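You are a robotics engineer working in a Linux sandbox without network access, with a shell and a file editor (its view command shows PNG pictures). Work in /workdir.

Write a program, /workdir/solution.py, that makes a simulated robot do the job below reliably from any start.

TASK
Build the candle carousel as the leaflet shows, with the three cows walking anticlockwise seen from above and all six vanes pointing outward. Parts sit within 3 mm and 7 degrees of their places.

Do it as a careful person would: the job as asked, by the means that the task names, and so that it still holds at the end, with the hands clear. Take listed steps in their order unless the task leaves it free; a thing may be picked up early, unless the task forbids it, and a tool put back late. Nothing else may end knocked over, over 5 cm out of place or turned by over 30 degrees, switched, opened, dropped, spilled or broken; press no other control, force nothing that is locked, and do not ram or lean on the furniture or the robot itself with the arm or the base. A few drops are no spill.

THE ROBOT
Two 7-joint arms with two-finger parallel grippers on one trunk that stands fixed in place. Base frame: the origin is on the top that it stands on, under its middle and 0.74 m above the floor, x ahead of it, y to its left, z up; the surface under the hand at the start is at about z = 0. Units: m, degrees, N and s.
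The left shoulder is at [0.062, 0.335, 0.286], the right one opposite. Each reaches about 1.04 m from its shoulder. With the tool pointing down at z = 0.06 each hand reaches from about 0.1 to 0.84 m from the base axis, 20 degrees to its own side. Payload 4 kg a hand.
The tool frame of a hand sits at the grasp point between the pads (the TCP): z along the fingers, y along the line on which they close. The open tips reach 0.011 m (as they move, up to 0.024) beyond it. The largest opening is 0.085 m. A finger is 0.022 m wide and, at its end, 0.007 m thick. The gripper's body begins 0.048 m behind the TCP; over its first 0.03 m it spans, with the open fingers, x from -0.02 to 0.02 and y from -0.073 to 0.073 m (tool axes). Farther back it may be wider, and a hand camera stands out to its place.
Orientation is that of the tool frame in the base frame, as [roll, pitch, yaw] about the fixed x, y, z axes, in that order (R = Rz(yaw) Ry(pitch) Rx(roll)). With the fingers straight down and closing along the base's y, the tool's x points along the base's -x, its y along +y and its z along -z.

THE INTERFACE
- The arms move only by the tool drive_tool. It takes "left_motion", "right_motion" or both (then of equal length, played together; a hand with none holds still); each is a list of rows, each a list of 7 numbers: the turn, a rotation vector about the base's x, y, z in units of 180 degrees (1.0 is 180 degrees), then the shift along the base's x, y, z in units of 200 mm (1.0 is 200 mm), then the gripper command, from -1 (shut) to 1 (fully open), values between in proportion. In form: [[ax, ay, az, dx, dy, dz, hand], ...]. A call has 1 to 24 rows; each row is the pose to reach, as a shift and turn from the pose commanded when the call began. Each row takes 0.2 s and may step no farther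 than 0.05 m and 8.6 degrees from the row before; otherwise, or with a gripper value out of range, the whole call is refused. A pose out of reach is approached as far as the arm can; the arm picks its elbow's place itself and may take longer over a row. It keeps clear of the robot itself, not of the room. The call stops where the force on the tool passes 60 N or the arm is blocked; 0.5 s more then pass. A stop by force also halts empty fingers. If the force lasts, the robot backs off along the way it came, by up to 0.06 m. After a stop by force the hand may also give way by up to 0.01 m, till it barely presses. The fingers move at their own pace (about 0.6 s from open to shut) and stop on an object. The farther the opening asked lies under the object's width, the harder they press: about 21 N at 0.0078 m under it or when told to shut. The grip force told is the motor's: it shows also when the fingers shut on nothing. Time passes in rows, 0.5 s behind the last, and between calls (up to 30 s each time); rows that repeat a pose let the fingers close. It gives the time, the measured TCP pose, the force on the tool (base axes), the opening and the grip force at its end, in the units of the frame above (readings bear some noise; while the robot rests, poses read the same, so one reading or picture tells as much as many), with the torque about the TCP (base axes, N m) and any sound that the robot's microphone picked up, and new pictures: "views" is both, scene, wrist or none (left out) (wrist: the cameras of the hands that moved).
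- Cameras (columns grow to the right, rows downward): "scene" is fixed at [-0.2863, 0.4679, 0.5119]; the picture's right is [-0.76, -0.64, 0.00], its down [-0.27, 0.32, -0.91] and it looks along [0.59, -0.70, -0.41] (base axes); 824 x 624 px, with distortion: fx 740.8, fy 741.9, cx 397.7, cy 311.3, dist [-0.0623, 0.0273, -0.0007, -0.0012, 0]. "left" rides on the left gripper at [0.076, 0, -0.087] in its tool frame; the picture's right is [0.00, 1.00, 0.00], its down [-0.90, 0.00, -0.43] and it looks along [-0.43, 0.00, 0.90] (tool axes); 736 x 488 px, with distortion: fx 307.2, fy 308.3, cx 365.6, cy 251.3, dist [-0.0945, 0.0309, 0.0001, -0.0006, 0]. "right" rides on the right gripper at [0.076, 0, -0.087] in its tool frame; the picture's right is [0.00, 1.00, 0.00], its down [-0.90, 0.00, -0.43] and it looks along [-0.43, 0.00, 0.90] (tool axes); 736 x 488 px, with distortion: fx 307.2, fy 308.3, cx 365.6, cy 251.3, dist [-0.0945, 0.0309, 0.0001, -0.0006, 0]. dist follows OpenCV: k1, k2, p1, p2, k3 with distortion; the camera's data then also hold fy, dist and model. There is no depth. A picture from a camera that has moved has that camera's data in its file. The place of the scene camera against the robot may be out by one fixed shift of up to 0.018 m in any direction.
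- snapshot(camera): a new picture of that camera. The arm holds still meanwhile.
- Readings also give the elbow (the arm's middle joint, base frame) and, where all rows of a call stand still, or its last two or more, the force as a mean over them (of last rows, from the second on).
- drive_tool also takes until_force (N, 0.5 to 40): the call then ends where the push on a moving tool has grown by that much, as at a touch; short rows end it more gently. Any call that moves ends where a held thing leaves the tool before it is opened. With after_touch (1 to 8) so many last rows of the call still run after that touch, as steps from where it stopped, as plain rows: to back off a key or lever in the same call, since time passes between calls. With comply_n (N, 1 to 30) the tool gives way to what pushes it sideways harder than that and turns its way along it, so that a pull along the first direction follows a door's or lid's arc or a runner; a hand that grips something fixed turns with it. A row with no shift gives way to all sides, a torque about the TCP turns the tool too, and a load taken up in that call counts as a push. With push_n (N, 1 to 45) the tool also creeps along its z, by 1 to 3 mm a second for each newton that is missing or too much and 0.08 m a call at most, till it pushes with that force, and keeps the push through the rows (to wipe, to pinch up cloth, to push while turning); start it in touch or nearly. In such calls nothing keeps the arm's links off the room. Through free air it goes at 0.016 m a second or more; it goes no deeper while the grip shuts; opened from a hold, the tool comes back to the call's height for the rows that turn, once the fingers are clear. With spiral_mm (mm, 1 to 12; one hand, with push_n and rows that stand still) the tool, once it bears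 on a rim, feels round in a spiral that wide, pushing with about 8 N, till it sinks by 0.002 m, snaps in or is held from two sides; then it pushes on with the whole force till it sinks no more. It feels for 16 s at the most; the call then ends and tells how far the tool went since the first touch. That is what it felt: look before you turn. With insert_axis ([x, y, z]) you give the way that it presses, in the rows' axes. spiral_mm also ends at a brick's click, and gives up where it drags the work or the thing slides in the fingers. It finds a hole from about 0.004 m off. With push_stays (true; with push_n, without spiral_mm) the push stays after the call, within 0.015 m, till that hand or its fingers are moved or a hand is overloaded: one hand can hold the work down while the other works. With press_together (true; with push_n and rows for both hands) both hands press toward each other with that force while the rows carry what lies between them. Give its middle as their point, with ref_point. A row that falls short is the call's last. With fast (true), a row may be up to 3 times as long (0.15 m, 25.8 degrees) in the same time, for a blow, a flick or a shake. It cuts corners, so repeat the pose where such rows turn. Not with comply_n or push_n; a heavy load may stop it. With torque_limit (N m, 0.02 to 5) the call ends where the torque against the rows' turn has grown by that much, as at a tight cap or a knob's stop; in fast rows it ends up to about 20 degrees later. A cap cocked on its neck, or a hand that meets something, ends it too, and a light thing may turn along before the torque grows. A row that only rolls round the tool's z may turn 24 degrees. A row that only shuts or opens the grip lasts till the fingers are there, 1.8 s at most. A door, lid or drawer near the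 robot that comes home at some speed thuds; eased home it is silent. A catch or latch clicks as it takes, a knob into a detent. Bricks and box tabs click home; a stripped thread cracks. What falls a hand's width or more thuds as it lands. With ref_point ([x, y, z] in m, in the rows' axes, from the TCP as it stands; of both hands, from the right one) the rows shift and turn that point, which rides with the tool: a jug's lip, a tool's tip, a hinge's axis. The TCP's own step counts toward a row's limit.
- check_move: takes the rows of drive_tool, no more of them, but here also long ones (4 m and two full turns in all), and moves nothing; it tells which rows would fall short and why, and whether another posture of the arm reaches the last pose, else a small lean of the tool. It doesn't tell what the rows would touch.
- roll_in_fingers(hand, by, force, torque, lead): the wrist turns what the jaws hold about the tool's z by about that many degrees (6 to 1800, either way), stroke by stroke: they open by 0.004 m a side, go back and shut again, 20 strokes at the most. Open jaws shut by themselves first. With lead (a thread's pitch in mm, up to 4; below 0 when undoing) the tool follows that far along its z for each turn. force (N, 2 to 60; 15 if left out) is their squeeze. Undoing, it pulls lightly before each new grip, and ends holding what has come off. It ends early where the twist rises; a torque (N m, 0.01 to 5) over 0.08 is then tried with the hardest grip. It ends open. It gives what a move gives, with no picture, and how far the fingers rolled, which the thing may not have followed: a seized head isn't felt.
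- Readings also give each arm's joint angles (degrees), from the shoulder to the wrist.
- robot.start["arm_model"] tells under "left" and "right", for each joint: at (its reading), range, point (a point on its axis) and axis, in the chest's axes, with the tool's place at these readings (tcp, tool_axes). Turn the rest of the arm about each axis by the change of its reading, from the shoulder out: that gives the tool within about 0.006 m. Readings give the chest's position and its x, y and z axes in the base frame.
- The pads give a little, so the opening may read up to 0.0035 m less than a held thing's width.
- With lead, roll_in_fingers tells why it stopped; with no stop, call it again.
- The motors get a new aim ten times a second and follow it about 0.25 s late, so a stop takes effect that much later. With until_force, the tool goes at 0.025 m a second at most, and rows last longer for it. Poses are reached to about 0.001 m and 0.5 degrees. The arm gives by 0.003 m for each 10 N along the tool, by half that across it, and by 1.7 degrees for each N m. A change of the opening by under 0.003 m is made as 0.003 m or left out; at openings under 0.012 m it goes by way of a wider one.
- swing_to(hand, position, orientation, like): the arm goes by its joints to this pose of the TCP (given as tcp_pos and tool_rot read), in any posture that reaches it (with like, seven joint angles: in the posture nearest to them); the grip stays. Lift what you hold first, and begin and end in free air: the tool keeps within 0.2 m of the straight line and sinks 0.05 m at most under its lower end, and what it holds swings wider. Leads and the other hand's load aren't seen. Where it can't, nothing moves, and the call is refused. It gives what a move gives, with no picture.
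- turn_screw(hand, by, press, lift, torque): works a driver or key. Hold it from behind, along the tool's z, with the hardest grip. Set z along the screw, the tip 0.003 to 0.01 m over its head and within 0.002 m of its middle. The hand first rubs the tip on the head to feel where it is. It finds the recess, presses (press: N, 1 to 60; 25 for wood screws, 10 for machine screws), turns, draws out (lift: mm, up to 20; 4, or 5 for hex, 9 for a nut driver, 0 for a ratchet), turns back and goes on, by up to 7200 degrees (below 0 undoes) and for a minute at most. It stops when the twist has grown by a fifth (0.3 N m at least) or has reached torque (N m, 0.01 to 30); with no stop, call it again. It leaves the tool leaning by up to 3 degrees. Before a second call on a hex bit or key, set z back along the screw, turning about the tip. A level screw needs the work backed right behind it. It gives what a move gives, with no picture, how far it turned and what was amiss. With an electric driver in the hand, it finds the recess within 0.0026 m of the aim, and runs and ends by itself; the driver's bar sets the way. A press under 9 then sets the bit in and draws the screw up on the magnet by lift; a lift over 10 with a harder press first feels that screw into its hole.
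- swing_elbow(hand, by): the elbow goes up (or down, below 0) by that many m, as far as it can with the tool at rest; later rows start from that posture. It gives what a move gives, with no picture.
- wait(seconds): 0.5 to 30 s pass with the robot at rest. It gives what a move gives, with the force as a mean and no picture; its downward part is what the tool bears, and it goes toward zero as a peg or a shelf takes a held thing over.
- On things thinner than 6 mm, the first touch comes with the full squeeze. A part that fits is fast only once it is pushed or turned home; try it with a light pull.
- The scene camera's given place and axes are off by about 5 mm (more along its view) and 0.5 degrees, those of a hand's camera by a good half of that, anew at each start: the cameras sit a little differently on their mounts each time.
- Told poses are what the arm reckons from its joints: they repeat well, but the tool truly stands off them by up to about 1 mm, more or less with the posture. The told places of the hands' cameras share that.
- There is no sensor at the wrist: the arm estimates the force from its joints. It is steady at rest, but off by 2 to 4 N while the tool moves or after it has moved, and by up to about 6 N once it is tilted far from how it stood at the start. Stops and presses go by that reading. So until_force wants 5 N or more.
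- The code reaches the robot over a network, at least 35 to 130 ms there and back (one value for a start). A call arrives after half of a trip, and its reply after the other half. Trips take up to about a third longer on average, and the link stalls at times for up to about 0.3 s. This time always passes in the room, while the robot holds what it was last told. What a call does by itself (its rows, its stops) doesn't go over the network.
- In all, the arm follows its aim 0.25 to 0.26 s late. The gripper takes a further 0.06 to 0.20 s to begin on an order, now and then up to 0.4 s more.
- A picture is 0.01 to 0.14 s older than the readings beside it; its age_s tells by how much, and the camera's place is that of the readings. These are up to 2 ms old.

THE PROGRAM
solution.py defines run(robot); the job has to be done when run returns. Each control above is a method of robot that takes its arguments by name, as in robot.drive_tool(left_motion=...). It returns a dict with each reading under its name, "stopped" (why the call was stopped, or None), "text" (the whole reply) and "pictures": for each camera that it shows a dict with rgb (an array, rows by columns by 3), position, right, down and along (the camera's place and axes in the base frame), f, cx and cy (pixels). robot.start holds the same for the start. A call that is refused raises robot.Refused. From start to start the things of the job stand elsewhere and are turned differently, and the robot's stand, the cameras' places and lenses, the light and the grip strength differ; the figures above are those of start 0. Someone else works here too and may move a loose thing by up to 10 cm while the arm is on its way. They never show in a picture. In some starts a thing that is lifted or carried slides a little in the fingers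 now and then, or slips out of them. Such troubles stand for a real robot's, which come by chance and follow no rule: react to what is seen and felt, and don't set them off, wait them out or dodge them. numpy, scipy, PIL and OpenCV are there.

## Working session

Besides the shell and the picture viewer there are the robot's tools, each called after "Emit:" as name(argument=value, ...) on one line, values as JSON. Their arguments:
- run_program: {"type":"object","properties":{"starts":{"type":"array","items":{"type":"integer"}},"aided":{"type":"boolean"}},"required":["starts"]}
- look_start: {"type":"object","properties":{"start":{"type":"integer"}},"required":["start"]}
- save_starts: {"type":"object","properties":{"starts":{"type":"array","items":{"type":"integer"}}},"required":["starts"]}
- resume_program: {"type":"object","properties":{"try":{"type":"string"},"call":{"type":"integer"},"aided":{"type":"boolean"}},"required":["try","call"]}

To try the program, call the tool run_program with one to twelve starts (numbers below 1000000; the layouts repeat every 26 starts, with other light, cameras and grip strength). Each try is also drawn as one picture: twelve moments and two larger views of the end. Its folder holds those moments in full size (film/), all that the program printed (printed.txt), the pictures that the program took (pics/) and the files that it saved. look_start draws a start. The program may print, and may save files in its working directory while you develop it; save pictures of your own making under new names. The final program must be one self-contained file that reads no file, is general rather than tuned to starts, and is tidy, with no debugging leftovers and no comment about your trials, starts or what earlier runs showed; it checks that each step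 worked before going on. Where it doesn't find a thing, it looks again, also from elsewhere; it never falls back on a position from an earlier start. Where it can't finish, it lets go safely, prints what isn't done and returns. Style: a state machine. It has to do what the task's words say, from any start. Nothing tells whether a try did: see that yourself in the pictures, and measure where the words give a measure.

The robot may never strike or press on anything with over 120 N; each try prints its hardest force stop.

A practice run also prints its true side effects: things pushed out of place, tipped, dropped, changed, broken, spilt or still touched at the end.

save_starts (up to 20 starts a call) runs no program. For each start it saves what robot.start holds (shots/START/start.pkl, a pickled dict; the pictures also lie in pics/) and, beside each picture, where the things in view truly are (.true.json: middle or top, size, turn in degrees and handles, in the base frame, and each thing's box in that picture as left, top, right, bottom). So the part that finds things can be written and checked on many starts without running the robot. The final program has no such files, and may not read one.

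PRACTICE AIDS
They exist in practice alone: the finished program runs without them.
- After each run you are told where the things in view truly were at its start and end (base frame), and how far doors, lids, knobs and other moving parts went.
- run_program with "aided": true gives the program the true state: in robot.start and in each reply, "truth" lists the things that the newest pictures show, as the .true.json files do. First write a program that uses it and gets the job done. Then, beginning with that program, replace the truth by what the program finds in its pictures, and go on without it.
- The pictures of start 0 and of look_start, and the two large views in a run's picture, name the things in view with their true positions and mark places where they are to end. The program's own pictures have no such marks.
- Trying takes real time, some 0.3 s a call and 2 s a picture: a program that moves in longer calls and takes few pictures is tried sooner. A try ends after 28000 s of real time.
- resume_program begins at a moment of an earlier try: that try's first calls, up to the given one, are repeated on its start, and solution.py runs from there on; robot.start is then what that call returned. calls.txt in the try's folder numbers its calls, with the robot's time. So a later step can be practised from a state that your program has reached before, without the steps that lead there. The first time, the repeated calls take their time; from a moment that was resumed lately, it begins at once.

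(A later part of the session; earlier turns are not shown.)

```bash
cd /workdir && cp -r src tmp/src_bak10 && cat src/m_build.py
```

```text
# ------------------------------------------------------------------ the job, as a state machine

MOST_TROUBLES, MOST_PICKS, MOST_IDLE_SURVEYS = 40, 70, 8
UNSEEN = block((0, -1, 0), (0.6, 1, 0.18))
UNSEEN_LEAFLETS = block((0, -1, 0), (0.1, 1, 0.33)).at(shift(0.45 * X) @ turn(Y, 35))
# Where the cameras stand to see the whole work top: x, y, the heading they look toward, and their lean from straight down.
OUTLOOKS = {"left": [(0.31, 0.2, 15, 15), (0.3, 0, 10, 15), (0.33, 0.04, 90, 20), (0.2, 0.06, 90, 20), (0.29, 0.18, 180, 24), (0.3, 0.03, 180, 25)],
            "right": [(0.3, -0.31, 15, 15), (0.28, -0.12, -15, 15), (0.33, -0.2, -90, 25), (0.21, -0.18, -90, 20), (0.28, -0.08, 180, 24),
                      (0.3, -0.28, 180, 24)]}
ENTERED = 3.5 * MM
PECKS = [0 * X] * 2 + [radius * MM * level(degrees + 60 * radius) for radius in (0.7, 1.3) for degrees in (0, 180, 90, 270)]


class Builder:
    """Each state does one step, checks it and returns the next state."""

    def __init__(self, robot):
        self.link, self.scene = Link(robot), Scene()
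        self.hands = left, right = [Hand(self.link, side, self.scene) for side in ("left", "right")]
        left.other, right.other = right, left
        self.planner, self.random = Planner(self.scene, self.hands), np.random.default_rng(0)
        self.plan, self.to_build, self.surveyed = None, True, False
        self.troubles = self.picks = self.passes = self.setbacks = self.idle_surveys = 0

    @property
    def holder(self):
        return next((hand for hand in self.hands if hand.part), None)

    def run(self, state):
        while state:
            try:
                state = state()
            except Trouble as trouble:
                print(f"Setback: {trouble}.")
                self.troubles += 1
                state = self.recover if self.troubles < MOST_TROUBLES else self.give_up

    # ---- states

    def survey(self):
        """Look over the whole work top, from other places after every setback."""
        scene = self.scene
        if scene.things:
            self.park_both()
        views = self.look_around(OUTLOOKS)
        if not scene.things:
            scene.find_room(views)
        back, middle = scene.of(LEAFLET)[0].place[:2, 3]
        views += self.look_around({"right": [(back - 0.05, scene.wall + 0.12, 180, 5), (back - 0.12, scene.wall + 0.14, 90, 0)],
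                                   "left": [(back - 0.05, 0.2, 180, 5), (back - 0.04, middle, 180, 5)]})
        scene.take_stock(views)
        self.surveyed, self.idle_surveys = True, self.idle_surveys + 1
        if scene.missing() and self.troubles < 2:
            raise Trouble(f"a {scene.missing()[0].name} was not found")
        return self.choose

    def choose(self):
        if not self.scene.open_seats():
            return self.finish if self.surveyed else self.survey
        if self.picks >= MOST_PICKS or self.idle_surveys > MOST_IDLE_SURVEYS:
            return self.give_up
        self.plan = self.planner.next_move()
        if not self.plan:
            self.planner.tried.clear()
            raise Trouble(f"no {self.scene.open_seats()[0].kind.name} can be reached")
        self.picks, self.passes, self.setbacks, self.idle_surveys, self.surveyed = self.picks + 1, 0, 0, 0, False
        return self.drag if isinstance(self.plan, Drag) else self.pick

    def drag(self):
        """Draw a part out of a tight place."""
        _, hand, part, tool, posture, way, pressed = self.plan
        middle = part.middle
        if self.approach(hand, posture, 0, part, inverse(part.place) @ tool):
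            tool, press = shift((part.middle - middle) * [1, 1, pressed]) @ tool, {}
            self.planner.dragged.append(tool)
            hand.reach(tool @ shift(-STAND_OFF * Z))
            hand.reach(shift(4 * MM * Z) @ tool)
            if pressed:
                press["push_n"] = max(6 - float(hand.read("wrist_force") @ tool[:3, 2]), 1)
            hand.lower((12 if pressed else 4) * MM, 1.1 * MM)
            hand.slide(shift(way) @ hand.aim, 0.004, until_force=12, **press)
            hand.aim = hand.tool
            part.place = shift(way * norm((hand.tool - tool)[:2, 3]) / norm(way)) @ part.place
            hand.back_off()
            self.sight(hand, part, 20, 6 * MM)
        return self.choose

    def pick(self):
        _, hand, part, grasp, posture, self.to_build = self.plan
        if not self.approach(hand, posture, grasp.openings[0], part, grasp.tools[0]):
            return self.choose
        if not np.isfinite(grasp.strain(part.place, self.scene.solids(part).grown(-MM), 80)[0]):
            return self.choose
        tool = part.place @ grasp.tools[0]
        self.planner.tried.append(tool)
        hand.reach(tool @ shift(-STAND_OFF * Z))
        hand.reach(tool)
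        hand.shut(grasp)
        hand.hold(part, grasp)
        hand.leave(Z, 0.03)
        return self.examine

    def examine(self):
        """See how the part sits in the fingers, and choose what to do with it."""
        hand = self.holder
        self.measure(hand.part, [hand])
        if self.to_build and self.setbacks < 3:
            self.plan = self.planner.fitting(hand, hand.part, hand.grasp, True)
            if self.plan:
                return self.carry
            self.plan = self.planner.passing(hand) if self.passes < 4 else None
            if self.plan:
                return self.pass_on
        return self.lay_down

    def pass_on(self):
        """Give the part to the other hand, which takes it in a better way."""
        giver, (_, grasp, giving, taking) = self.holder, self.plan
        taker, part = giver.other, giver.part
        self.passes += 1
        if giver.route(giving, giver.surroundings()) is None:
            taker.park()
        giver.go(giving)
        taker.bring(taking, grasp.openings[0])
        self.check_hold([giver, taker])
        taker.reach(part.place @ grasp.tools[0] @ shift(-0.03 * Z))
        self.check_hold([taker, giver])
        taker.reach(part.place @ grasp.tools[0])
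        taker.shut(grasp)
        taker.hold(part, grasp)
        giver.let_go()
        giver.back_off()
        return self.examine

    def carry(self):
        """Bring the part over its seat, and the other hand's camera beside it."""
        hand, (_, seat, same, grasp, posture) = self.holder, self.plan
        hand.grasp = grasp
        hand.make_room()
        hand.go(posture)
        hand.other.set_fingers(0.02)
        hand.other.go(self.planner.lookout(hand, seat))
        self.check_hold([hand, hand.other], seat)
        if not np.isfinite(hand.grasp.strain(self.scene.goal(seat) @ same, self.scene.solids(hand.part).grown(-MM))[0]):
            raise Trouble(f"the {hand.part.kind.name} cannot be built in as it is held")
        hand.reach(shift(2 * HOVER * Z) @ self.scene.mouths(seat)[0] @ same @ hand.grasp.tools[0])
        return self.insert

    def insert(self):
        hand, seat = self.holder, self.plan.seat
        for gate in range(len(self.scene.mouths(seat))):
            if not any(self.enter(gate, aside) for aside in PECKS):
                raise Trouble(f"the {hand.part.kind.name} does not go in")
        return self.square_up if seat.kind in (COW, VANE) else self.release

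    def square_up(self):
        """Turn the platter or the hub back to how the leaflet shows it, by the part that has just gone in."""
        hand, rotor = self.holder, self.scene.parent(self.plan.seat)
        while abs(self.scene.spun(rotor)) > 2:
            before, back = rotor.place, about(rotor.place[:3, 3], turn(Z, -np.clip(self.scene.spun(rotor), -5, 5)))
            standing_still = self.scene.others(hand.part, rotor, *self.scene.riders(rotor))
            beside = join([hand.other.solids().grown(4 * MM)] + [thing.solids() for thing in standing_still])
            if (clearance(hand_solids(hand.grasp.openings[0]), back @ hand.aim, beside)[0] < MM
                    or hand.follow(hand.joints, [back @ hand.aim], hand.surroundings()) is None):
                break
            hand.reach(back @ hand.aim, MM)
            rotor.place = back @ before
            self.scene.carry_along(rotor, before)
        return self.release

    def release(self):
        hand, seat = self.holder, self.plan.seat
        part = hand.part
        hand.let_go()
        hand.back_off()
        self.measure(part, [hand, hand.other], seat)
        if not self.scene.sits(part, seat):
            raise Trouble(f"the {part.kind.name} does not sit in its place")
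        self.scene.built[seat] = part
        if part.kind is PLATTER and self.scene.of(STAND)[0].support < 0.6:  # the platter has hidden its stand till now
            self.scene.things.remove(self.scene.of(STAND)[0])
            return self.survey
        return self.choose

    def lay_down(self):
        hand = self.holder
        part, self.plan = hand.part, self.planner.resting(hand)
        if not self.plan:
            raise Trouble(f"there is no room for the {part.kind.name}")
        hand.make_room()
        hand.go(self.plan.posture)
        with contextlib.suppress(Trouble):
            self.measure(part, [hand])
        if not hand.slide(shift(6 * MM * Z) @ self.plan.place @ hand.grasp.tools[0], 0.005, until_force=6):
            hand.lower(12 * MM, 1.1 * MM)
        hand.let_go()
        hand.back_off()
        if self.setbacks:
            return self.survey
        self.sight(hand, part, 10, 3 * MM)
        return self.choose

    def recover(self):
        """Get both hands clear, then go on with the part that is still held or look at everything afresh."""
        self.setbacks += 1
        for hand in sorted(self.hands, key=lambda hand: hand is self.holder):
            hand.aim = hand.tool
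            if hand.part:
                hand.grip_again()
            if hand.part and self.setbacks > 5:
                hand.put_down()
            if not hand.part and hand.opening == 0:
                hand.set_fingers(hand.width + 0.01)
            if clearance(hand.hand(), hand.tool, hand.surroundings())[0] < 0.012:
                hand.leave(Z if hand.part or self.setbacks % 2 == 0 else -hand.tool[:3, 2], 0.03)
        if self.holder:
            return self.examine if self.setbacks < 4 else self.lay_down
        return self.survey

    def finish(self):
        self.park_both()
        print("The carousel is built.")

    def give_up(self):
        for hand in self.hands:
            with contextlib.suppress(Trouble):
                hand.aim = hand.tool
                if hand.part:
                    hand.put_down()
                hand.set_fingers(hand.width + 0.01)
                hand.back_off()
                hand.park()
        missing = collections.Counter(seat.kind.name for seat in itertools.chain(*STEPS) if seat not in self.scene.built)
        print("Not built in:", ", ".join(f"{count} x {name}" for name, count in missing.items()) or "nothing, but the last check failed")

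    # ---- what the states share

    def park_both(self):
        self.hands[1].make_room()
        self.hands[1].park()

    def look_around(self, outlooks):
        views, unseen = [], UNSEEN if self.scene.things else UNSEEN + UNSEEN_LEAFLETS
        for side, spots in outlooks.items():
            hand = next(hand for hand in self.hands if hand.side == side)
            hand.other.park(unseen)
            spots = spots + self.random.uniform(-1, 1, (len(spots), 4)) * [0.03, 0.03, 20, 4] * min(self.troubles, 1)
            tools = [shift((x, y, 0.35)) @ frame(-Z, -level(toward)) @ turn(Y, -lean) @ turn(Z, 90) @ inverse(CAMERA) for x, y, toward, lean in spots]
            world = hand.surroundings() + unseen
            tools = [tool for tool in tools if clearance(hand_solids(OPEN), tool, world)[0] > 0.005]
            while tools:
                options = [(costs[0] + 0.3 * np.abs(q[0] - hand.joints).max(), k, q[0])
                           for k, (q, costs) in enumerate(hand.postures(tool, world) for tool in tools) if len(q)]
                found = cheapest(options, len(options), lambda option: hand.route(option[2], world))
                if not found:
                    break
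                del tools[found[1]]
                hand.bring(found[2], OPEN, unseen)
                views.append(hand.look())
        return views

    def approach(self, hand, posture, opening, part, tool):
        """Bring a hand over a part and tell whether that lies as the plan had it."""
        hand.make_room()
        hand.bring(posture, opening)
        before = part.place
        self.sight(hand, part, 3, 1.5 * MM)
        distance, angle = difference(before @ tool, part.place @ tool)
        return distance < 5 * MM and angle < 10

    def sight(self, hand, part, degrees, metres):
        """Find a part that lies near its believed place, and make sure that it is not the other way round or on another face."""
        views, others, best = [hand.look()], self.scene.others(part), None

        def better(place, margin):
            found = Thing(part.kind, place)
            track([found], [Belief(place, degrees, metres, shift(found.middle))], views, others)
            return found if merit(found) > merit(best) + margin else best

        for twin in (np.eye(4), *part.kind.twins):
            best = better((best or part).place @ twin, 0.15)
        if part.kind in (COW, VANE) and best.support < 0.7:
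            rolled = recognise(part.kind, anyhow(part.kind, part.middle, 0.01), views, others, 6000)
            best = better(rolled.place, 0.1) if rolled else best
        if best.support < 0.5 or best.cover < -0.1:
            self.scene.things.remove(part)
            raise Trouble(f"the {part.kind.name} is not where it was expected")
        part.place = best.place

    def measure(self, part, hands, seat=None, afresh=True):
        """Fit a part, and what it is to go onto, to the pictures of these hands. Unless it is done afresh,
        nothing has touched them since the last time."""
        scene, views = self.scene, [hand.look() for hand in hands]
        carriers = [scene.parent(seat), *(scene.of(PLATTER) if seat.kind is CROSSBAR else [])] if seat else []
        things = [part, *carriers]
        trial = self.fitted(things, views, scene.others(*things), afresh)
        if seat and carriers[-1].kind is not BASE:
            trial = self.second_opinion(things, trial, views, afresh)
        if min(found.support for found in trial) < 0.45:
            raise Trouble(f"the {part.kind.name} cannot be made out")
        for thing, found in zip(things, trial):
            before, thing.place, thing.support, thing.cover = thing.place, found.place, found.support, found.cover
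            scene.carry_along(thing, before, *carriers)
        if self.holder:
            self.holder.hold(part, self.holder.grasp)

    def fitted(self, things, views, others, afresh):
        """Copies of a part and its carriers as the views show them; a held part that fits badly is sought farther off."""
        holder, (part, *carriers), options = self.holder, things, []
        play = {COW: (1, 1, 5), VANE: (1, 1, 5), HUB: (0.3, 0.3, 0.2)}.get(part.kind, (1, 1, 0.2))
        for doubt in (1, 4) if afresh else (0.25, 1, 4):
            trial = [Thing(thing.kind, thing.place) for thing in things]
            beliefs = [holder.belief(doubt * (1 + afresh * self.setbacks)) if holder else Belief(part.place, 4, 1.5 * MM)]
            beliefs += [Belief(thing.place, (0.2, 0.2, 1) if thing.kind is BASE else play, min(doubt, 1) * MM) for thing in carriers]
            if doubt < 1:
                fit(trial, beliefs, views, others, ROUGH[1:], views[1:])
            else:
                track(trial, beliefs, views, others, views[1:])
            options.append((min(thing.support for thing in trial) - 0.02 * doubt, trial))
            if options[-1][0] > 0.58 or not holder:
                break
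        return max(options, key=lambda option: option[0])[1]

    def second_opinion(self, things, trial, views, afresh):
        """The platter or the hub, which is the last of these things, may be too hidden by its cows or vanes to be found by itself.
        If it fits badly or strays from its seat, it is sought together with them."""
        *rest, rotor = things
        whole, others = self.scene.laden(rotor), self.scene.others(*things, *self.scene.riders(rotor, (COW, VANE)))
        seated = whole.place

        def trust(found):
            return found[-1].support - 0.1 * max(difference(found[-1].place, seated)[0] / MM - 2, 0)

        if trust(trial) > 0.8:
            return trial
        track([whole], [Belief(seated, (3, 3, 8), MM)], views, others + trial[:-1], views[1:])
        return max(trial, self.fitted([*rest, whole], views, others, afresh), key=trust)

    def check_hold(self, hands, seat=None):
        """Measure the held part. If it has shifted far in the fingers, the plan for it no longer stands."""
        hand, before = self.holder, self.holder.grasp.tools[0]
        self.measure(hand.part, hands, seat)
        distance, angle = difference(before, hand.grasp.tools[0])
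        if distance > 12 * MM or angle > 15:
            raise Trouble(f"the {hand.part.kind.name} has shifted in the fingers")

    def line_up(self, gate, aside):
        """Steer the held part to just over a mouth. Each move scatters a little, so the aim is the mean of what the looks ask for."""
        hand, (_, seat, same, _, _), looks = self.holder, self.plan, 0
        for attempt in range(6):
            self.measure(hand.part, [hand, hand.other], seat, not attempt)
            wanted, place = shift(HOVER * Z + aside) @ self.scene.mouths(seat)[gate], hand.part.place @ inverse(same)
            miss = apply(wanted, seat.corners) - apply(place, seat.corners)
            off = norm(miss[:, :2]).max()
            if attempt and off < (0.3 + 0.05 * attempt) * MM and abs(miss[0, 2]) < 2 * MM and difference(wanted, place)[1] < 1.2 or attempt == 5:
                return
            looks = looks + 1 if off < MM and abs(miss[0, 2]) < 2 * MM else 1
            hand.hop(between(hand.aim, wanted @ inverse(place) @ hand.aim, 1 / looks))

    def enter(self, gate, aside):
        """One attempt to lower the held part into a mouth; if it stops on the rim or well short of home, it is lifted again."""
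        hand, (_, seat, same, _, _) = self.holder, self.plan
        self.line_up(gate, aside)
        mouths, start = self.scene.mouths(seat), hand.aim

        def depth():
            return mouths[gate][2, 3] - (hand.part.place @ inverse(same))[2, 3]

        hand.lower(ENTERED + MM - depth(), 1.1 * MM)
        if depth() >= ENTERED:
            if gate < len(mouths) - 1:
                return True
            hand.lower(seat.depth + 4 * MM - depth(), 1.8 * MM)
            if depth() < seat.depth - 2 * MM:
                hand.lower(seat.depth + 3 * MM - depth(), 3.2 * MM)
            if depth() > seat.depth - 4.5 * MM:
                hand.slide(shift(MM * Z) @ hand.aim)
                return True
        hand.slide(start, 3 * MM)
        return False


def run(robot):
    builder = Builder(robot)
    builder.run(builder.survey)
```

```bash
cd /workdir && cat src/k_hand.py src/i_scene.py; cat dev/x_dev.py
```

```text
# ------------------------------------------------------------------ an arm with its camera and what it holds

PARKED = {"left": (-10, -18, 0, 80, 0, 105), "right": (-25, -20, -25, 76, 0, 105)}
CLEAR, EMPTY = 0.018, 0.6 * MM


def way_out(tool, direction, hand, world, least):
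    """The nearest pose in a direction, at least so far off, at which the hand is well clear of the world."""
    poses = np.array([shift(step * direction) @ tool for step in np.arange(least, 0.2, 0.01)])
    gaps = clearance(hand, poses, world, CLEAR)
    blocked = np.flatnonzero(gaps < min(gaps[0], MM) - 1e-4)
    return poses[gaps[:blocked[0] if len(blocked) else None].argmax()]


class Hand(Arm):
    def __init__(self, link, side, scene):
        super().__init__(link, side)
        self.scene, self.lens = scene, Lens(link.reading["pictures"][side])
        self.other = self.part = self.grasp = None

    def surroundings(self):
        return self.scene.solids(self.part, self.other.part) + self.other.solids(margin=0.01)

    def parked(self):
        return np.r_[np.radians(PARKED[self.side]), np.clip(self.joints[6], -2.5, 2.5)]

    def go(self, q, *unseen):
        if difference(self.kin.tool_at(q), self.tool)[0] > 0.01 or np.abs(q - self.joints).max() > 0.2:
            things = join([TABLE] + [thing.solids() for thing in self.scene.others(self.part, self.other.part)])
            if clearance(self.hand(), self.tool, things)[0] < -3 * MM:
                raise Trouble(f"the {self.side} hand is not clear of the things round it")
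            self.travel(q, join([self.surroundings(), *unseen]))

    def bring(self, q, opening, *unseen):
        """Take the empty hand somewhere, with the fingers no wider on the way than they have to be."""
        if opening < self.opening:
            self.set_fingers(opening)
        self.go(q, *unseen)
        if opening > self.opening:
            self.set_fingers(opening)

    def park(self, *unseen):
        self.go(self.parked(), *unseen)

    def make_room(self):
        """Park the other arm, after this one if this one is in its way."""
        if self.other.route(self.other.parked(), self.other.surroundings()) is None:
            self.park()
        self.other.park()

    def moved(self):
        if self.part:
            self.part.place = self.tool @ inverse(self.grasp.tools[0])
            if not self.has(self.grasp):
                raise Trouble(f"the {self.part.kind.name} slipped in the {self.side} hand")

    def has(self, grasp):
        return self.width > EMPTY and abs(self.width - grasp.widths[0]) < 4 * MM

    def grip_again(self):
        """Let the fingers finish shutting on a part that has slipped; if it is gone, it has to be looked for."""
        part, grasp = self.part, self.grasp
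        self.forget()
        self.set_fingers(0)
        if self.width > EMPTY:
            self.hold(part, grasp)
        else:
            self.scene.things.remove(part)

    def hold(self, part, grasp):
        """Note how the part sits in the fingers now."""
        self.part, self.grasp = part, Grasps([inverse(part.place) @ self.tool], [self.width], *grasp.columns[2:])
        self.load = part.kind.solids.at(inverse(self.grasp.tools[0]))

    def belief(self, doubt):
        """How the held part may have moved: the pads let it slide and turn only between them."""
        pads = self.tool @ shift((tip_reach(self.width) - 5 * MM) * Z)
        return Belief(self.part.place, doubt * np.array([2, 6, 2]), doubt * MM * np.array([1.5, 0.7, 1.5]), pads)

    def forget(self):
        self.part, self.grasp, self.load = None, None, Solids()

    def shut(self, grasp):
        self.set_fingers(0)
        if not self.has(grasp):
            raise Trouble(f"the {self.side} hand shut to {self.width / MM:.0f} mm instead of {grasp.widths[0] / MM:.0f}")

    def let_go(self):
        opening = max(self.grasp.openings[0], self.width + 4 * MM)
        self.forget()
        self.set_fingers(opening)

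    def reach(self, target, pace=0.005):
        """Move straight, feeling for anything in the way. A push that is gone at rest may be the arm's own friction."""
        before = self.read("wrist_force")
        if self.slide(target, pace, until_force=8):
            if norm(self.read("wrist_force") - before) > 5 or self.slide(target, pace, until_force=8):
                raise Trouble(f"the {self.side} hand met something")

    def hop(self, target):
        """Go to a pose that is very near by way of one above it, since the joints stick over short ways."""
        if self.drive([shift(2.5 * MM * Z) @ target] * 2 + [target]):
            raise Trouble(f"the {self.side} hand was stopped")

    def lower(self, most, lag):
        """Go down in small steps till something bears the hand, so that it stays so far over its aim."""
        start = self.aim
        for depth in np.linspace(0, most, math.ceil(max(most, 0) / (1.3 * MM)) + 1)[1:]:
            if self.drive([shift(-depth * Z) @ start]):
                raise Trouble(f"the {self.side} hand was stopped")
            if self.tool[2, 3] - start[2, 3] + depth > lag:
                return

    def leave(self, direction, least):
        """Move straight till the hand is well clear of everything."""
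        if self.slide(way_out(self.aim, direction, self.hand(), self.surroundings(), least), 0.012):
            raise Trouble(f"the {self.side} hand was stopped as it left")

    def back_off(self):
        self.leave(-self.tool[:3, 2], STAND_OFF)

    def put_down(self):
        """Set what is held on whatever is under it."""
        self.slide(shift(-self.tool[2, 3] * Z) @ self.aim, 0.003, until_force=6)
        self.let_go()

    def look(self):
        picture = self.link.call("snapshot", camera=self.side)["pictures"][self.side]
        own = (finger_solids(self.width).grown(MM) + PALM.only([1])).at(self.tool)
        return View(self.lens, picture, own + self.other.solids(hand=hand_solids(self.other.width).grown(MM)))


# ------------------------------------------------------------------ the leaflet's steps, and what is known of the work top

class Seat:
    """Where a part belongs on the part that carries it, how far it slides in to get there, and the
    outermost point of it that has to meet a hole or a peg."""

    def __init__(self, kind, parent, offset, depth, corner):
        self.kind, self.parent, self.offset, self.depth = kind, parent, offset, depth * MM
        self.corners = MM * np.array(corner) * [[1, 1, 1], [-1, -1, 1]]


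PLATTER_HEIGHT, HUB_HEIGHT, PLATTER_TURN = 23.6, 130, 30
STEPS = ([Seat(PLATTER, BASE, upright(PLATTER_HEIGHT * MM * Z, PLATTER_TURN), 12, (0, 0, -16))],
         [Seat(COW, PLATTER, turn(Z, a) @ upright(MM * np.array([SLOT_RADIUS, 0, PLATTER_TOP]), 90), 9, (7, 0, -9)) for a in (0, 120, 240)],
         [Seat(PILLAR, BASE, shift(MM * np.array([r, 0, BASE_TOP])), 11, (0, 0, -11)) for r in (SOCKET_RADIUS, -SOCKET_RADIUS)],
         [Seat(CANDLE, BASE, shift(MM * np.array([0, r, BASE_TOP])), 12, (0, 0, -12)) for r in (SOCKET_RADIUS, -SOCKET_RADIUS)],
         [Seat(CROSSBAR, BASE, shift((BASE_TOP + PILLAR_SHOULDER) * MM * Z), 11, (SOCKET_RADIUS, 0, 0))],
         [Seat(HUB, PLATTER, upright(HUB_HEIGHT * MM * Z, -PLATTER_TURN), 12, (0, 0, 0))],
         [Seat(VANE, HUB, turn(Z, a) @ shift(MM * np.array([VANE_RADIUS, 0, HUB_TOP])), 8.6, (3, 3, -8.6)) for a in range(0, 360, 60)])
PARTS = {step[0].kind: len(step) for step in STEPS}
SEARCH_ORDER = (BASE, RACK, CANDLE_TRAY, PILLAR_TRAY, PLATTER, PILLAR, HUB, CANDLE, CROSSBAR, FRAME, STAND, COW, VANE)
SITE = disc(0.081, (BASE_TOP + 1) * MM, 0.2)


def same_places(kind):
    """The turns of a part after which it sits in its seat just as well."""
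    count = {PLATTER: 6}.get(kind, kind.symmetry or 12)
    middle = {PILLAR: PILLAR_SHOULDER / 2, CROSSBAR: 6}.get(kind)
    flips = [np.eye(4)] + ([about(middle * MM * Z, turn(X, 180))] if middle else [])
    return [turn(Z, 360 * k / count) @ flip for flip in flips for k in range(count)]


class Scene:
    def __init__(self):
        self.things, self.built, self.wall = [], {}, -0.44

    def of(self, kind):
        return [thing for thing in self.things if thing.kind is kind]

    def others(self, *without):
        return [thing for thing in self.things if thing not in without]

    def loose(self):
        return [thing for thing in self.things if thing.kind in PARTS and thing not in self.built.values()]

    def open_seats(self):
        """The empty seats of the first step that is not done."""
        return next(filter(None, ([seat for seat in step if seat not in self.built] for step in STEPS)), [])

    def parent(self, seat):
        return self.of(seat.parent)[0]

    def goal(self, seat):
        return self.parent(seat).place @ seat.offset

    def mouths(self, seat):
        """The places on its way in at which a part meets a hole or a peg. The crossbar first meets the spindle."""
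        goal = self.goal(seat)
        spindle = [pose(goal[:3, :3], apply(self.of(PLATTER)[0].place, SPINDLE_TOP * MM * Z))] if seat.kind is CROSSBAR else []
        return spindle + [goal @ shift(seat.depth * Z)]

    def sits(self, part, seat):
        """Whether a part is home in a seat, within the play that it has there. Those that can spin may be turned anyhow."""
        goal, spins = self.goal(seat), part.kind in (PLATTER, HUB, PILLAR, CANDLE)
        misses = [inverse(goal) @ part.place @ inverse(same) for same in same_places(seat.kind)]
        return part.kind is seat.kind and any(
            abs(miss[2, 3]) < 2.5 * MM and norm(miss[:3, 3]) < 4 * MM
            and (angle_between(Z, miss[:3, 2]) < 6 if spins else difference(np.eye(4), miss)[1] < 11) for miss in misses)

    def spun(self, rotor):
        """By how many degrees the platter or the hub stands turned from how the leaflet shows it."""
        on_base = inverse(self.of(BASE)[0].place) @ rotor.place
        return wrapped(heading(on_base[:, 0]) - PLATTER_TURN * (rotor.kind is PLATTER), 60)

    def riders(self, thing, kinds=PARTS):
        """The parts of these kinds that are built on a thing."""
        return [part for seat, part in self.built.items() if seat.parent is thing.kind and seat.kind in kinds]

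    def laden(self, rotor):
        """The platter or the hub as one thing with its cows or vanes, stood squarely on the base's axis."""
        pieces = [(colour, apply(inverse(rotor.place) @ part.place, points))
                  for part in (rotor, *self.riders(rotor, (COW, VANE))) for colour, points in zip(part.shape.colours, part.shape.pieces)]
        base, height = self.of(BASE)[0].place, (PLATTER_HEIGHT + HUB_HEIGHT * (rotor.kind is HUB)) * MM
        return Thing(Kind(rotor.kind.name, pieces, rotor.shape.marks), base @ upright(height * Z, heading((inverse(base) @ rotor.place)[:, 0])))

    def carousel(self, last_kind=VANE):
        """The room that the carousel will take once the parts of this kind are built in."""
        places, solids = {BASE: self.of(BASE)[0].place}, []
        for seat in itertools.chain(*STEPS):
            if last_kind not in places or seat.kind is last_kind:
                places[seat.kind] = places[seat.parent] @ seat.offset
                solids.append(seat.kind.solids.at(places[seat.kind]))
        return join(solids)

    def carry_along(self, thing, old_place, *without):
        """A thing has been found moved: so has all that is built on it."""
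        for rider in self.riders(thing):
            if rider not in without:
                before, rider.place = rider.place, thing.place @ inverse(old_place) @ rider.place
                self.carry_along(rider, before)

    def level_round_parts(self):
        """A round part is the same however it is rolled: take it so that the fingers can close level on it as it lies."""
        for part in self.loose():
            if not part.kind.symmetry and abs(part.place[2, 2]) < 0.9:
                part.place = part.place @ turn(Z, heading(part.place[2]))

    def on_site(self):
        """The loose parts that lie where the carousel is to stand."""
        site = SITE.at(self.of(BASE)[0].place)
        return [part for part in self.loose() if clearance(part.kind.solids, part.place, site)[0] < 0]

    def lying_on(self, part):
        lifted = [shift(height * Z) @ part.place for height in np.arange(0.006, 0.04, 0.004)]
        return [other for other in self.loose() if other is not part and other.middle[2] > part.place[2, 3] - 0.03
                and clearance(part.kind.solids, lifted, other.solids()).min() < -1.5 * MM]

    def room(self):
        """What stands round the work top: the robot's trunk, the walls, and the bounds of what has been seen."""
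        back = min([thing.place[0, 3] for thing in self.of(LEAFLET)] + [0.51]) + 0.165
        return join([TRUNK, block((-1, self.wall - 0.2, 0), (1, self.wall, 2)), block((back, -1, 0), (1, 1, 2)),
                     block((-1, 0.66, 0), (1, 1, 2)), block((-1, -1, 0), (-0.32, 1, 2)), block((-1, -1, 1.05), (1, 1, 2))])

    def solids(self, *without):
        return join([TABLE, self.room()] + [thing.solids() for thing in self.others(*without)])

    def find_room(self, views):
        """Learn how the cameras see and sit, and where the fixed things stand."""
        for lens in {view.lens for view in views}:
            lens.table_tone = table_tone([view for view in views if view.lens is lens])
        for stages in (CALIBRATION, CALIBRATION[1:]):
            marks = []
            for kind in (BASE, RACK, CANDLE_TRAY):
                marks.append(find_flat(kind, views, marks))
            calibrate(marks, views, marks, stages)
        self.wall, self.things = find_wall(views), find_leaflets(views)
        self.things.append(find_flat(PANE_RACK, views, self.things + marks[:2]))

    def missing(self):
        return [kind for kind, count in PARTS.items() if len(self.of(kind)) < count]

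    def still_there(self, thing, views):
        """Whether the pictures show a thing about where it was; its place is brought up to date.
        A part that is built in may be hidden by the others, so it takes plain signs to give it up."""
        others = self.others(thing)
        if thing.kind not in PARTS:
            found = Thing(thing.kind, thing.place)
            if fit([found], [standing(thing.place, 2, 2 * MM)], views, others, ROUGH) < thing.support - 0.15 and thing.kind is not BASE:
                found = max(found, find_flat(thing.kind, views, others), key=lambda option: option.support)
            there = found.support > 0.4
        else:
            found = recognise(thing.kind, Belief(thing.place, 2, MM, shift(thing.middle)), nearest_views(views, thing.middle, 8), others, 0)
            if thing in self.built.values():
                return not found or found.support > 0.5 or found.cover > -0.5
            there = found and found.support > 0.5 and (merit(found) > -0.15 or found.support > 0.6 and found.cover > -0.3)
        if there:
            before, thing.place, thing.support = thing.place, found.place, found.support
            self.carry_along(thing, before)
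        return there

    def follow_carousel(self, views):
        """Find the base again if it has been moved, and see how far the platter and the hub have spun."""
        base = self.of(BASE)[0]
        if not self.still_there(base, views):
            before, found = base.place, find_flat(BASE, views, [thing for thing in self.others(base) if thing.kind not in PARTS])
            base.place = min(found.place, found.place @ turn(Z, 180), key=lambda place: difference(before, place)[1])
            self.carry_along(base, before)
        for rotor in self.riders(base, [PLATTER]) + [part for part in self.built.values() if part.kind is HUB]:
            spinning, before = [rotor, *self.riders(rotor, (COW, VANE))], rotor.place
            find_turn(spinning, views, self.others(*spinning))
            self.carry_along(rotor, before, *spinning)

    def take_stock(self, views):
        """Keep what is still in its place, look for the rest, and note which parts are built in."""
        if self.built:
            self.follow_carousel(views)
        for thing in [thing for kind in SEARCH_ORDER for thing in self.of(kind)]:
            if not self.still_there(thing, views):
                self.things.remove(thing)
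        self.built = {seat: part for seat, part in self.built.items() if part in self.things}
        kept = len(self.things)
        for kind in SEARCH_ORDER:
            while len(self.of(kind)) < PARTS.get(kind, 1):
                thing = self.find(kind, views)
                if not thing:
                    break
                self.things.append(thing)
        for k, thing in list(enumerate(self.things))[kept:]:
            if thing.kind in (COW, VANE) and merit(thing) < 0.3:
                again = recognise(thing.kind, anyhow(thing.kind, thing.middle, 0.008), nearest_views(views, thing.middle, 6), self.others(thing), 6000)
                self.things[k] = max(thing, again, key=merit)
        if not self.built:
            calibrate([thing for thing in self.things if thing.support > 0.6 and thing.kind is not PANE_RACK], views, self.things, FINE[:1])
        for seat in itertools.chain(*STEPS):
            if seat not in self.built and (seat.parent is BASE or any(built.kind is seat.parent for built in self.built)):
                self.built.update((seat, part) for part in self.loose() if self.sits(part, seat))

    def find(self, kind, views):
        if kind not in PARTS:
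            return find_flat(kind, views, self.things)
        lying = find_flat(kind, views, self.things) if kind is CROSSBAR else None
        options = [lying if convincing(lying) else max(lying, find_loose(kind, views, self.things), key=merit)]
        for seat in self.open_seats():
            seated = Thing(seat.kind, self.goal(seat))
            if seat.kind is kind and not any(self.sits(part, seat) for part in self.of(kind)) and self.still_there(seated, views):
                options.append(seated)
        return max(options, key=lambda thing: thing.support if thing else -1)
# development hooks: logging, stored surveys, saved states
import base64,pickle,time,zlib
np.set_printoptions(precision=2,suppress=True,linewidth=200)
KINDS={k.name:k for k in list(globals().values()) if isinstance(k,Kind)}
SEATS=[s for st in STEPS for s in st]
_log=open('log.txt','w');_calls=open('calls.pkl','wb');_t0=time.time();_B=[None];_n=[0]
def LOG(*a):
    print(f"[{_n[0]} {_B[0].link.reading['clock']:.0f}s {time.time()-_t0:.0f}r]",*a,file=_log,flush=True)
_call=Link.call
def call(self,name,**k):
    try: r=_call(self,name,**k)
    except Trouble as t:
        LOG('  REFUSED',name,k,t,[np.degrees(h.joints) for h in _B[0].hands]);raise
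    _n[0]+=1;pickle.dump((_n[0],name,k,{a:v for a,v in r.items() if a!='pictures'}),_calls);_calls.flush()
    if name=='snapshot':
        h=[h for h in _B[0].hands if h.side==k['camera']][0]
        pickle.dump(dict(side=h.side,reading={k:v for k,v in self.reading.items() if k not in('pictures','text')},state=state_of(_B[0]),picture=r['pictures'][h.side]),open(f'snap{_n[0]:04d}.pkl','wb'))
    if r.get('stopped'): LOG('  STOPPED',name,r['stopped'],k.get('like',''),[np.degrees(h.joints) for h in _B[0].hands] if name=='swing_to' else '')
    return r
Link.call=call
def rel(a,b):
    t=inverse(b)@a;return '('+' '.join(f'{x:.1f}' for x in t[:3,3]*1e3)+' / '+' '.join(f'{x:.1f}' for x in np.degrees(rotation_vector(t)))+')'
_sight=Builder.sight
def sight(self,hand,part,*a):
    p=part.place;_in[0]=[]
    try: return _sight(self,hand,part,*a)
    finally: LOG('  sight',part.kind.name,rel(part.place,p),*_in[0]);_in[0]=None
Builder.sight=sight
_track=track;_in=[None]
def track(things,*a):
    _track(things,*a)
    if _in[0] is not None: _in[0].append(f's{things[0].support:.2f}/c{things[0].cover:.2f}'+''.join(f'+{t.support:.2f}' for t in things[1:]))
_measure=Builder.measure
def measure(self,part,hands,seat=None,afresh=True):
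    p,q=part.place,seat and self.scene.parent(seat).place
    _in[0]=[]
    try: _measure(self,part,hands,seat,afresh)
    finally: tr,_in[0]=_in[0],None;LOG('  measure' if afresh else '   fine',len(hands),part.kind.name,rel(part.place,p),f's{part.support:.2f}/c{part.cover:.2f}',*(('parent',rel(self.scene.parent(seat).place,q),f's{self.scene.parent(seat).support:.2f} | off',rel(part.place@inverse(self.plan.same),self.scene.goal(seat))) if seat else ()),*(tr if len(tr)>afresh or part.support<.6 else ()))
Builder.measure=measure
_enter=Builder.enter
def enter(self,gate,aside):
    r=_enter(self,gate,aside);LOG('  ENTER',self.holder.part.kind.name,gate,aside*1e3,'IN' if r else 'rim',rel(self.holder.part.place@inverse(self.plan.same),self.scene.goal(self.plan.seat)));return r
Builder.enter=enter
_drive=Arm.drive;_low=[None]
def drive(self,targets,**o):
    r=_drive(self,targets,**o)
    if _low[0] is not None:
        pl=_B[0].plan;g=_B[0].scene.goal(pl.seat)@pl.same if isinstance(pl,Fitting) else pl.tool if isinstance(pl,Drag) else pl.place
        LOG('   step',((self.part.place if self.part else self.tool)[:3,3]-g[:3,3])*1e3,'lag',(self.tool[:3,3]-self.aim[:3,3])*1e3,'F',self.read('wrist_force')-_low[0])
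    return r
Arm.drive=drive
_lower=Hand.lower
def lower(self,*a):
    _low[0]=self.read('wrist_force') if STEPLOG else None
    try: return _lower(self,*a)
    finally: _low[0]=None
Hand.lower=lower;STEPLOG=True
def state_of(b):
    sc=b.scene;ix=sc.things.index
    return dict(wall=sc.wall,things=[(t.kind.name,t.place) for t in sc.things],built={SEATS.index(s):ix(t) for s,t in sc.built.items()},
      lens=[h.lens.offset for h in b.hands],flags={k:getattr(b,k) for k in('to_build','surveyed','passes','setbacks')},tones=[h.lens.table_tone for h in b.hands],
      hands=[dict(part=ix(h.part) if h.part else None,grasp=h.grasp.columns if h.grasp else None,opening=h.opening,aim=h.aim) for h in b.hands])
def restore(b,d):
    sc=b.scene;sc.wall=d['wall'];sc.things=[Thing(KINDS[n],T) for n,T in d['things']];sc.built={SEATS[i]:sc.things[j] for i,j in d.get('built',{}).items()}
    b.__dict__.update(d.get('flags',{}))
    for h,o,t in zip(b.hands,d['lens'],d['tones']): h.lens.offset,h.lens.table_tone=o,t
    for h,x in zip(b.hands,d.get('hands',())):
        h.opening,h.aim=x['opening'],x['aim']
        if x['part'] is not None: h.part,h.grasp=sc.things[x['part']],Grasps(*x['grasp']);h.load=h.part.kind.solids.at(inverse(h.grasp.tools[0]))
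def describe(p):
    if p is None: return ''
    if isinstance(p,Drag): return f'{p.hand.side} {p.part.kind.name} at {p.part.middle*1e3} way {p.way*1e3} cost {p.cost:.2f} z{p.tool[:3,2]}'
    g=p.grasp;s=f'cost {p.cost:.2f} w{g.widths[0]*1e3:.0f} o{g.openings[0]*1e3:.0f} z{g.tools[0][:3,2]} x{g.tools[0][:3,0]} tip{apply(g.tools[0],tip_reach(g.widths[0])*Z)*1e3}'
    if isinstance(p,Pick): s=f'{p.hand.side} {p.part.kind.name}{"" if p.to_build else " ASIDE"} at {p.part.middle*1e3} up{p.part.place[2,:3]} '+s
    if isinstance(p,Fitting): s=f'seat {SEATS.index(p.seat)} '+s
    return s
def wrap(name):
    f=getattr(Builder,name)
    def g(self):
        LOG(name.upper(),describe(self.plan) if name in('pick','drag','pass_on','carry') else '')
        if name in('choose','examine','survey','recover','finish'):
            pickle.dump(dict(state_of(self),name=name,n=_n[0],reading={k:v for k,v in self.link.reading.items() if k not in('pictures','text')}),open(f'state{_n[0]:04d}.pkl','wb'))
        try: return f(self)
        except Trouble as t: LOG('TROUBLE',t);raise
    setattr(Builder,name,g)
for _s in ('survey','choose','drag','pick','examine','pass_on','carry','insert','square_up','release','lay_down','recover','finish','give_up'):
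    if hasattr(Builder,_s): wrap(_s)
def DEV_SKIP(robot): return ()
def run(robot):
    if RESUME:
        st=dict(RESUME['reading']);st.update(robot.start);st['pictures']={s:dict(RESUME['lenses'][s],rgb=np.zeros((488,736,3),'u1')) for s in('left','right')}
        class R:
            start=st;Refused=robot.Refused
            def __getattr__(s,n): return getattr(robot,n)
        b=_B[0]=Builder(R());restore(b,RESUME);_n[0]=RESUME['n'];state=getattr(b,RESUME['name'])
    else:
        b=_B[0]=Builder(robot);key=np.r_[robot.start['left_tcp_pos'],robot.start['right_tcp_pos']]
        d=min(STOCK,key=lambda d:norm(d['key']-key),default=None)
        if d and norm(d['key']-key)<.002: restore(b,d);state=b.choose
        else: state=b.survey
    for k in DEV_SKIP(robot): [st.clear() for st in STEPS if st and st[0].kind.name==k]
    global MOST_TROUBLES;MOST_TROUBLES=globals().get('DEV_TROUBLES',6)
    b.run(state);LOG('END',len(b.scene.built));print('built',len(b.scene.built),'troubles',b.troubles,'calls',_n[0],f'real {time.time()-_t0:.0f}','MB',__import__('resource').getrusage(0).ru_maxrss//1000)
```

```bash
cd /workdir && export OPENBLAS_NUM_THREADS=1 && timeout 300 python3 dev/ends.py 026 && cat src/h_arm.py
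```

```text
# ------------------------------------------------------------------ one arm

class Trouble(Exception):
    """A step did not go as planned."""


SWIVELS = np.arange(-75, 76, 15)
JOINT_COST = np.array([1.0, 1.0, 0.7, 0.7, 0.4, 0.5, 0.25])
LONGEST_SWING = np.radians([50, 45, 60, 55, 90, 80, 130])


class Arm:
    """Postures, routes and moves of one arm, kept clear of the solids it is given."""

    def __init__(self, link, side):
        self.link, self.side = link, side
        start = link.reading
        chest = pose(np.array(start["chest axes"]).T, start["chest position"])
        self.kin = Kinematics(start["arm_model"][side], chest)
        p, axes = self.kin.points, self.kin.axes
        self.column = rod(p[0] * [1, 1, 0], p[1], 0.055) + rod(p[1] - 0.01 * Z, p[1], 0.075)
        self.columns = self.column + self.column.at(shift(-2 * p[0, 1] * Y))
        self.limbs = join([rod(p[1] + 0.05 * Z, p[3], 0.056),
                           rod(p[3] - 0.028 * axes[3], p[3] + 0.028 * axes[3], 0.056),
                           rod(p[3], p[5], 0.049),
                           rod(p[5] - 0.025 * axes[5], p[5] + 0.025 * axes[5], 0.046),
                           rod(p[5], p[5] + 0.07 * Z, 0.052)])
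        self.limb_links = [1, 2, 3, 4, 5]
        self.aim = self.tool
        self.opening = OPEN
        self.load = Solids()

    def read(self, name):
        return np.array(self.link.reading[f"{self.side}_{name}"], float)

    @property
    def tool(self):
        return pose(Rotation.from_euler("xyz", self.read("tool_rot"), degrees=True).as_matrix(), self.read("tcp_pos"))

    @property
    def joints(self):
        return np.radians(self.read("joint angles"))

    @property
    def width(self):
        return round(float(self.read("gripper_width")), 4)

    def hand(self, widest=OPEN):
        return hand_solids(min(max(self.width, self.opening), widest)) + self.load

    def moved(self):
        """Called after each move."""

    def solids(self, q=None, hand=None, margin=0.0):
        """The whole arm in a posture, as an obstacle for the other one."""
        links, tools = self.kin.forward((self.joints if q is None else q)[None])
        limbs = Solids(links[0, self.limb_links] @ self.limbs.poses, self.limbs.halves, self.limbs.radii)
        return (self.column + limbs).grown(margin) + (self.hand() if hand is None else hand).at(tools[0])

    def limb_gaps(self, q, world, cap=0.05):
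        """Clearance of the links from the world, and of the hand from the shoulders."""
        links, tools = self.kin.forward(q)
        gaps = gaps_of(links[:, self.limb_links] @ self.limbs.poses, self.limbs, world, cap)
        gaps = np.minimum(gaps, clearance(PALM, tools, self.columns, cap))
        upper_arm = np.linalg.inv(links[:, 1]) @ tools
        return np.minimum(gaps, clearance(PALM, upper_arm, self.limbs.only([0]), cap))

    def postures(self, target, world, near=None):
        """Postures that reach a pose with the links clear, and their costs, the best first."""
        q = self.kin.guesses(target, SWIVELS)
        q = q[self.kin.room(q) > 0.08]
        if len(q):
            q, reached = self.kin.solve(target, q, 3)
            q = q[reached & (self.kin.room(q) > 0.12)]
        if not len(q):
            return q, np.zeros(0)
        gaps = self.limb_gaps(q, world)
        elbow = self.kin.shoulder[2] + self.kin.upper * np.cos(q[:, 1])
        cost = (0.25 * np.abs(q - (self.joints if near is None else near)) @ JOINT_COST
                + 30 * (0.05 - gaps) + 4 * np.maximum(0.45 - self.kin.room(q), 0)
                + 4 * np.maximum(0.58 - elbow, 0) + 3 * np.maximum(0.35 - np.abs(q[:, 5]), 0)
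                + 3 * np.maximum(0.4 - q[:, 3], 0) + 0.6 * (q[:, 1] < 0))
        order = [i for i in np.argsort(cost) if gaps[i] > 0.015]
        return q[order], cost[order]

    def follow(self, q, targets, world):
        """The posture after straight moves through these poses, or None if a limit or solid is in the way."""
        here, trace = self.kin.tool_at(q), [q]
        for target in targets:
            distance, angle = difference(here, target)
            count = math.ceil(max(distance / 0.04, angle / 12, 1e-3))
            for k in range(1, count + 1):
                q, reached = self.kin.solve(between(here, target, k / count), q[None], 3)
                q = q[0]
                if not reached[0] or self.kin.room(q) < 0.07:
                    return None
                trace.append(q)
            here = target
        return q if self.limb_gaps(np.array(trace), world).min() > 0.012 else None

    def gaps_along(self, q, world, hand):
        """How much room a posture leaves; the links are thicker than they need be, so theirs counts for more."""
        tools = self.kin.forward(q)[1]
        return np.minimum(self.limb_gaps(q, world, 0.02) + 0.01, clearance(hand, tools, world + self.column, 0.03))

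    def route(self, goal, world, opening=OPEN, seed=0):
        """Postures to pass on a free way to the goal posture, with the fingers no wider than so, or None."""
        start, hand, random = self.joints, self.hand(opening), np.random.default_rng(seed)
        ends = np.array([start, goal])
        end_gaps = self.gaps_along(ends, world, hand)
        if end_gaps[1] < 0:
            return None
        end_gaps = np.minimum(end_gaps, 0.02) - np.clip(end_gaps / 2, MM, 4 * MM)

        def free(a, b):
            q = np.linspace(a, b, int(np.abs(b - a).max() / 0.035) + 2)
            away = np.abs(q[:, None] - ends).max(2)
            wanted = np.minimum(0.025, (end_gaps + 0.05 * away).min(1))
            return all((self.gaps_along(q[k::4], world, hand) > wanted[k::4]).all() for k in (2, 0, 1, 3) if k < len(q))

        if free(start, goal):
            return [goal]
        trees = [[(start, None)], [(goal, None)]]
        for tree in trees:
            root = tree[0][0]
            tool = self.kin.tool_at(root)
            for way, step in itertools.product((unit(self.kin.shoulder * [0, 1, 0] - tool[:3, 3] + 0.4 * Z), -tool[:3, 2], Z), (0.05, 0.11, 0.2)):
                q, reached = self.kin.solve(shift(step * way) @ tool, root[None], 6)
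                node = min(tree, key=lambda n: np.abs(n[0] - q[0]) @ JOINT_COST)
                if reached[0] and self.kin.room(q[0]) > 0.05 and free(node[0], q[0]):
                    tree.append((q[0], node))
        pairs = sorted(itertools.product(*trees), key=lambda pair: self.length(self.joined(*pair)))
        meeting = next((pair for pair in pairs[1:] if free(pair[0][0], pair[1][0])), None)
        for attempt in range(0 if meeting else 900):
            grow, other = trees[attempt % 2], trees[1 - attempt % 2]
            wish = start + random.random() * (goal - start) + random.normal(0, min(0.25 + attempt / 500, 0.9), 7)
            wish = np.clip(wish, *(self.kin.limits + [0.1, -0.1]).T)
            node = min(grow, key=lambda n: np.abs(n[0] - wish) @ JOINT_COST)
            step = node[0] + (wish - node[0]) * min(1, 0.6 / np.abs(wish - node[0]).max())
            if free(node[0], step):
                grow.append((step, node))
                near = min(other, key=lambda n: np.abs(n[0] - step) @ JOINT_COST)
                if free(step, near[0]):
                    meeting = (near, grow[-1]) if attempt % 2 else (grow[-1], near)
                    break
        return meeting and self.shortened(self.shortened(self.joined(*meeting)[::-1], free)[::-1], free)[1:]

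    @staticmethod
    def joined(first, second):
        """The postures from the root of one tree by way of two nodes to the root of the other."""
        def branch(node):
            return [node[0]] + (branch(node[1]) if node[1] else [])
        return branch(first)[::-1] + branch(second)

    @staticmethod
    def length(path):
        return norm(np.diff(path, axis=0) * JOINT_COST).sum()

    @staticmethod
    def shortened(path, free):
        """The path with its corners cut."""
        path = [q for a, b in zip(path, path[1:]) for q in np.linspace(a, b, 3, endpoint=False)] + path[-1:]
        kept, i = path[:1], 0
        while i < len(path) - 1:
            i = next(j for j in range(len(path) - 1, i, -1) if j <= i - i % 3 + 3 or free(path[i], path[j]))
            kept.append(path[i])
        return kept

    def swing(self, q):
        """Go straight in joint space, in pieces so short that the arm has no call to seek a way of its own."""
        tools = self.kin.forward(np.linspace(self.joints, q, 9))[1][:, :3, 3]
        short = ((np.abs(q - self.joints) < LONGEST_SWING).all() and norm(tools - np.linspace(tools[0], tools[-1], 9)).max() < 0.1
                 and tools[:, 2].min() > min(tools[0, 2], tools[-1, 2]) - 0.025)
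        target = self.kin.tool_at(q)
        if short:
            try:
                self.link.call("swing_to", hand=self.side, position=target[:3, 3].tolist(), like=np.degrees(q).tolist(),
                               orientation=Rotation.from_matrix(target[:3, :3]).as_euler("xyz", degrees=True).tolist())
            except Trouble:
                short = np.abs(q - self.joints).max() < 0.2
                if short:
                    self.slide(target)
        if not short:
            self.swing((self.joints + q) / 2)
            return self.swing(q)
        elbows = apply(self.kin.forward(q[None])[0][0, 2], self.kin.points[3]), self.read("elbow")
        astray = self.link.reading["stopped"] or difference(self.tool, target)[0] > 0.01 or math.dist(*elbows) > 0.04
        self.aim = self.tool if astray else target
        self.moved()
        if astray:
            raise Trouble(f"the {self.side} arm did not get where it was sent")

    def travel(self, goal, world):
        path = next(filter(None, (self.route(goal, world, seed=seed) for seed in range(4))), None)
        if path is None:
            raise Trouble(f"the {self.side} arm has no free way")
        for q in path:
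            self.swing(q)

    def drive(self, targets, **options):
        """One call that passes these poses, one to a row; tells why it stopped, if it did."""
        grip = 2 * self.opening / OPEN - 1
        rows = [[*(rotation_vector(t @ inverse(self.aim)) / np.pi).tolist(),
                 *((t[:3, 3] - self.aim[:3, 3]) / 0.2).tolist(), grip] for t in targets]
        stopped = self.link.call("drive_tool", **{self.side + "_motion": rows}, **options)["stopped"]
        self.aim = targets[-1]
        self.moved()
        if stopped or difference(self.tool, self.aim)[0] > 0.004:
            self.aim = self.tool
        return stopped

    def slide(self, target, pace=0.025, **options):
        """Move the tool straight to a pose, so many metres to a row."""
        start = self.aim
        distance, angle = difference(start, target)
        count = math.ceil(max(distance / pace, angle / 6, 1e-3))
        rows = [between(start, target, k / count) for k in range(1, count + 1)]
        for i in range(0, count, 24):
            stopped = self.drive(rows[i:i + 24], **options)
            if stopped:
                return stopped
        return None

    def set_fingers(self, opening):
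        self.opening = float(np.clip(opening, 0, OPEN))
        self.drive([self.aim] * 2)


class Link:
    """The robot's interface, with the newest readings kept."""

    def __init__(self, robot):
        self.robot, self.reading = robot, dict(robot.start)

    def call(self, name, **arguments):
        try:
            reply = getattr(self.robot, name)(**arguments)
        except self.robot.Refused as refusal:
            raise Trouble(f"{name} was refused: {refusal}") from None
        self.reading.update(reply)
        return reply
```

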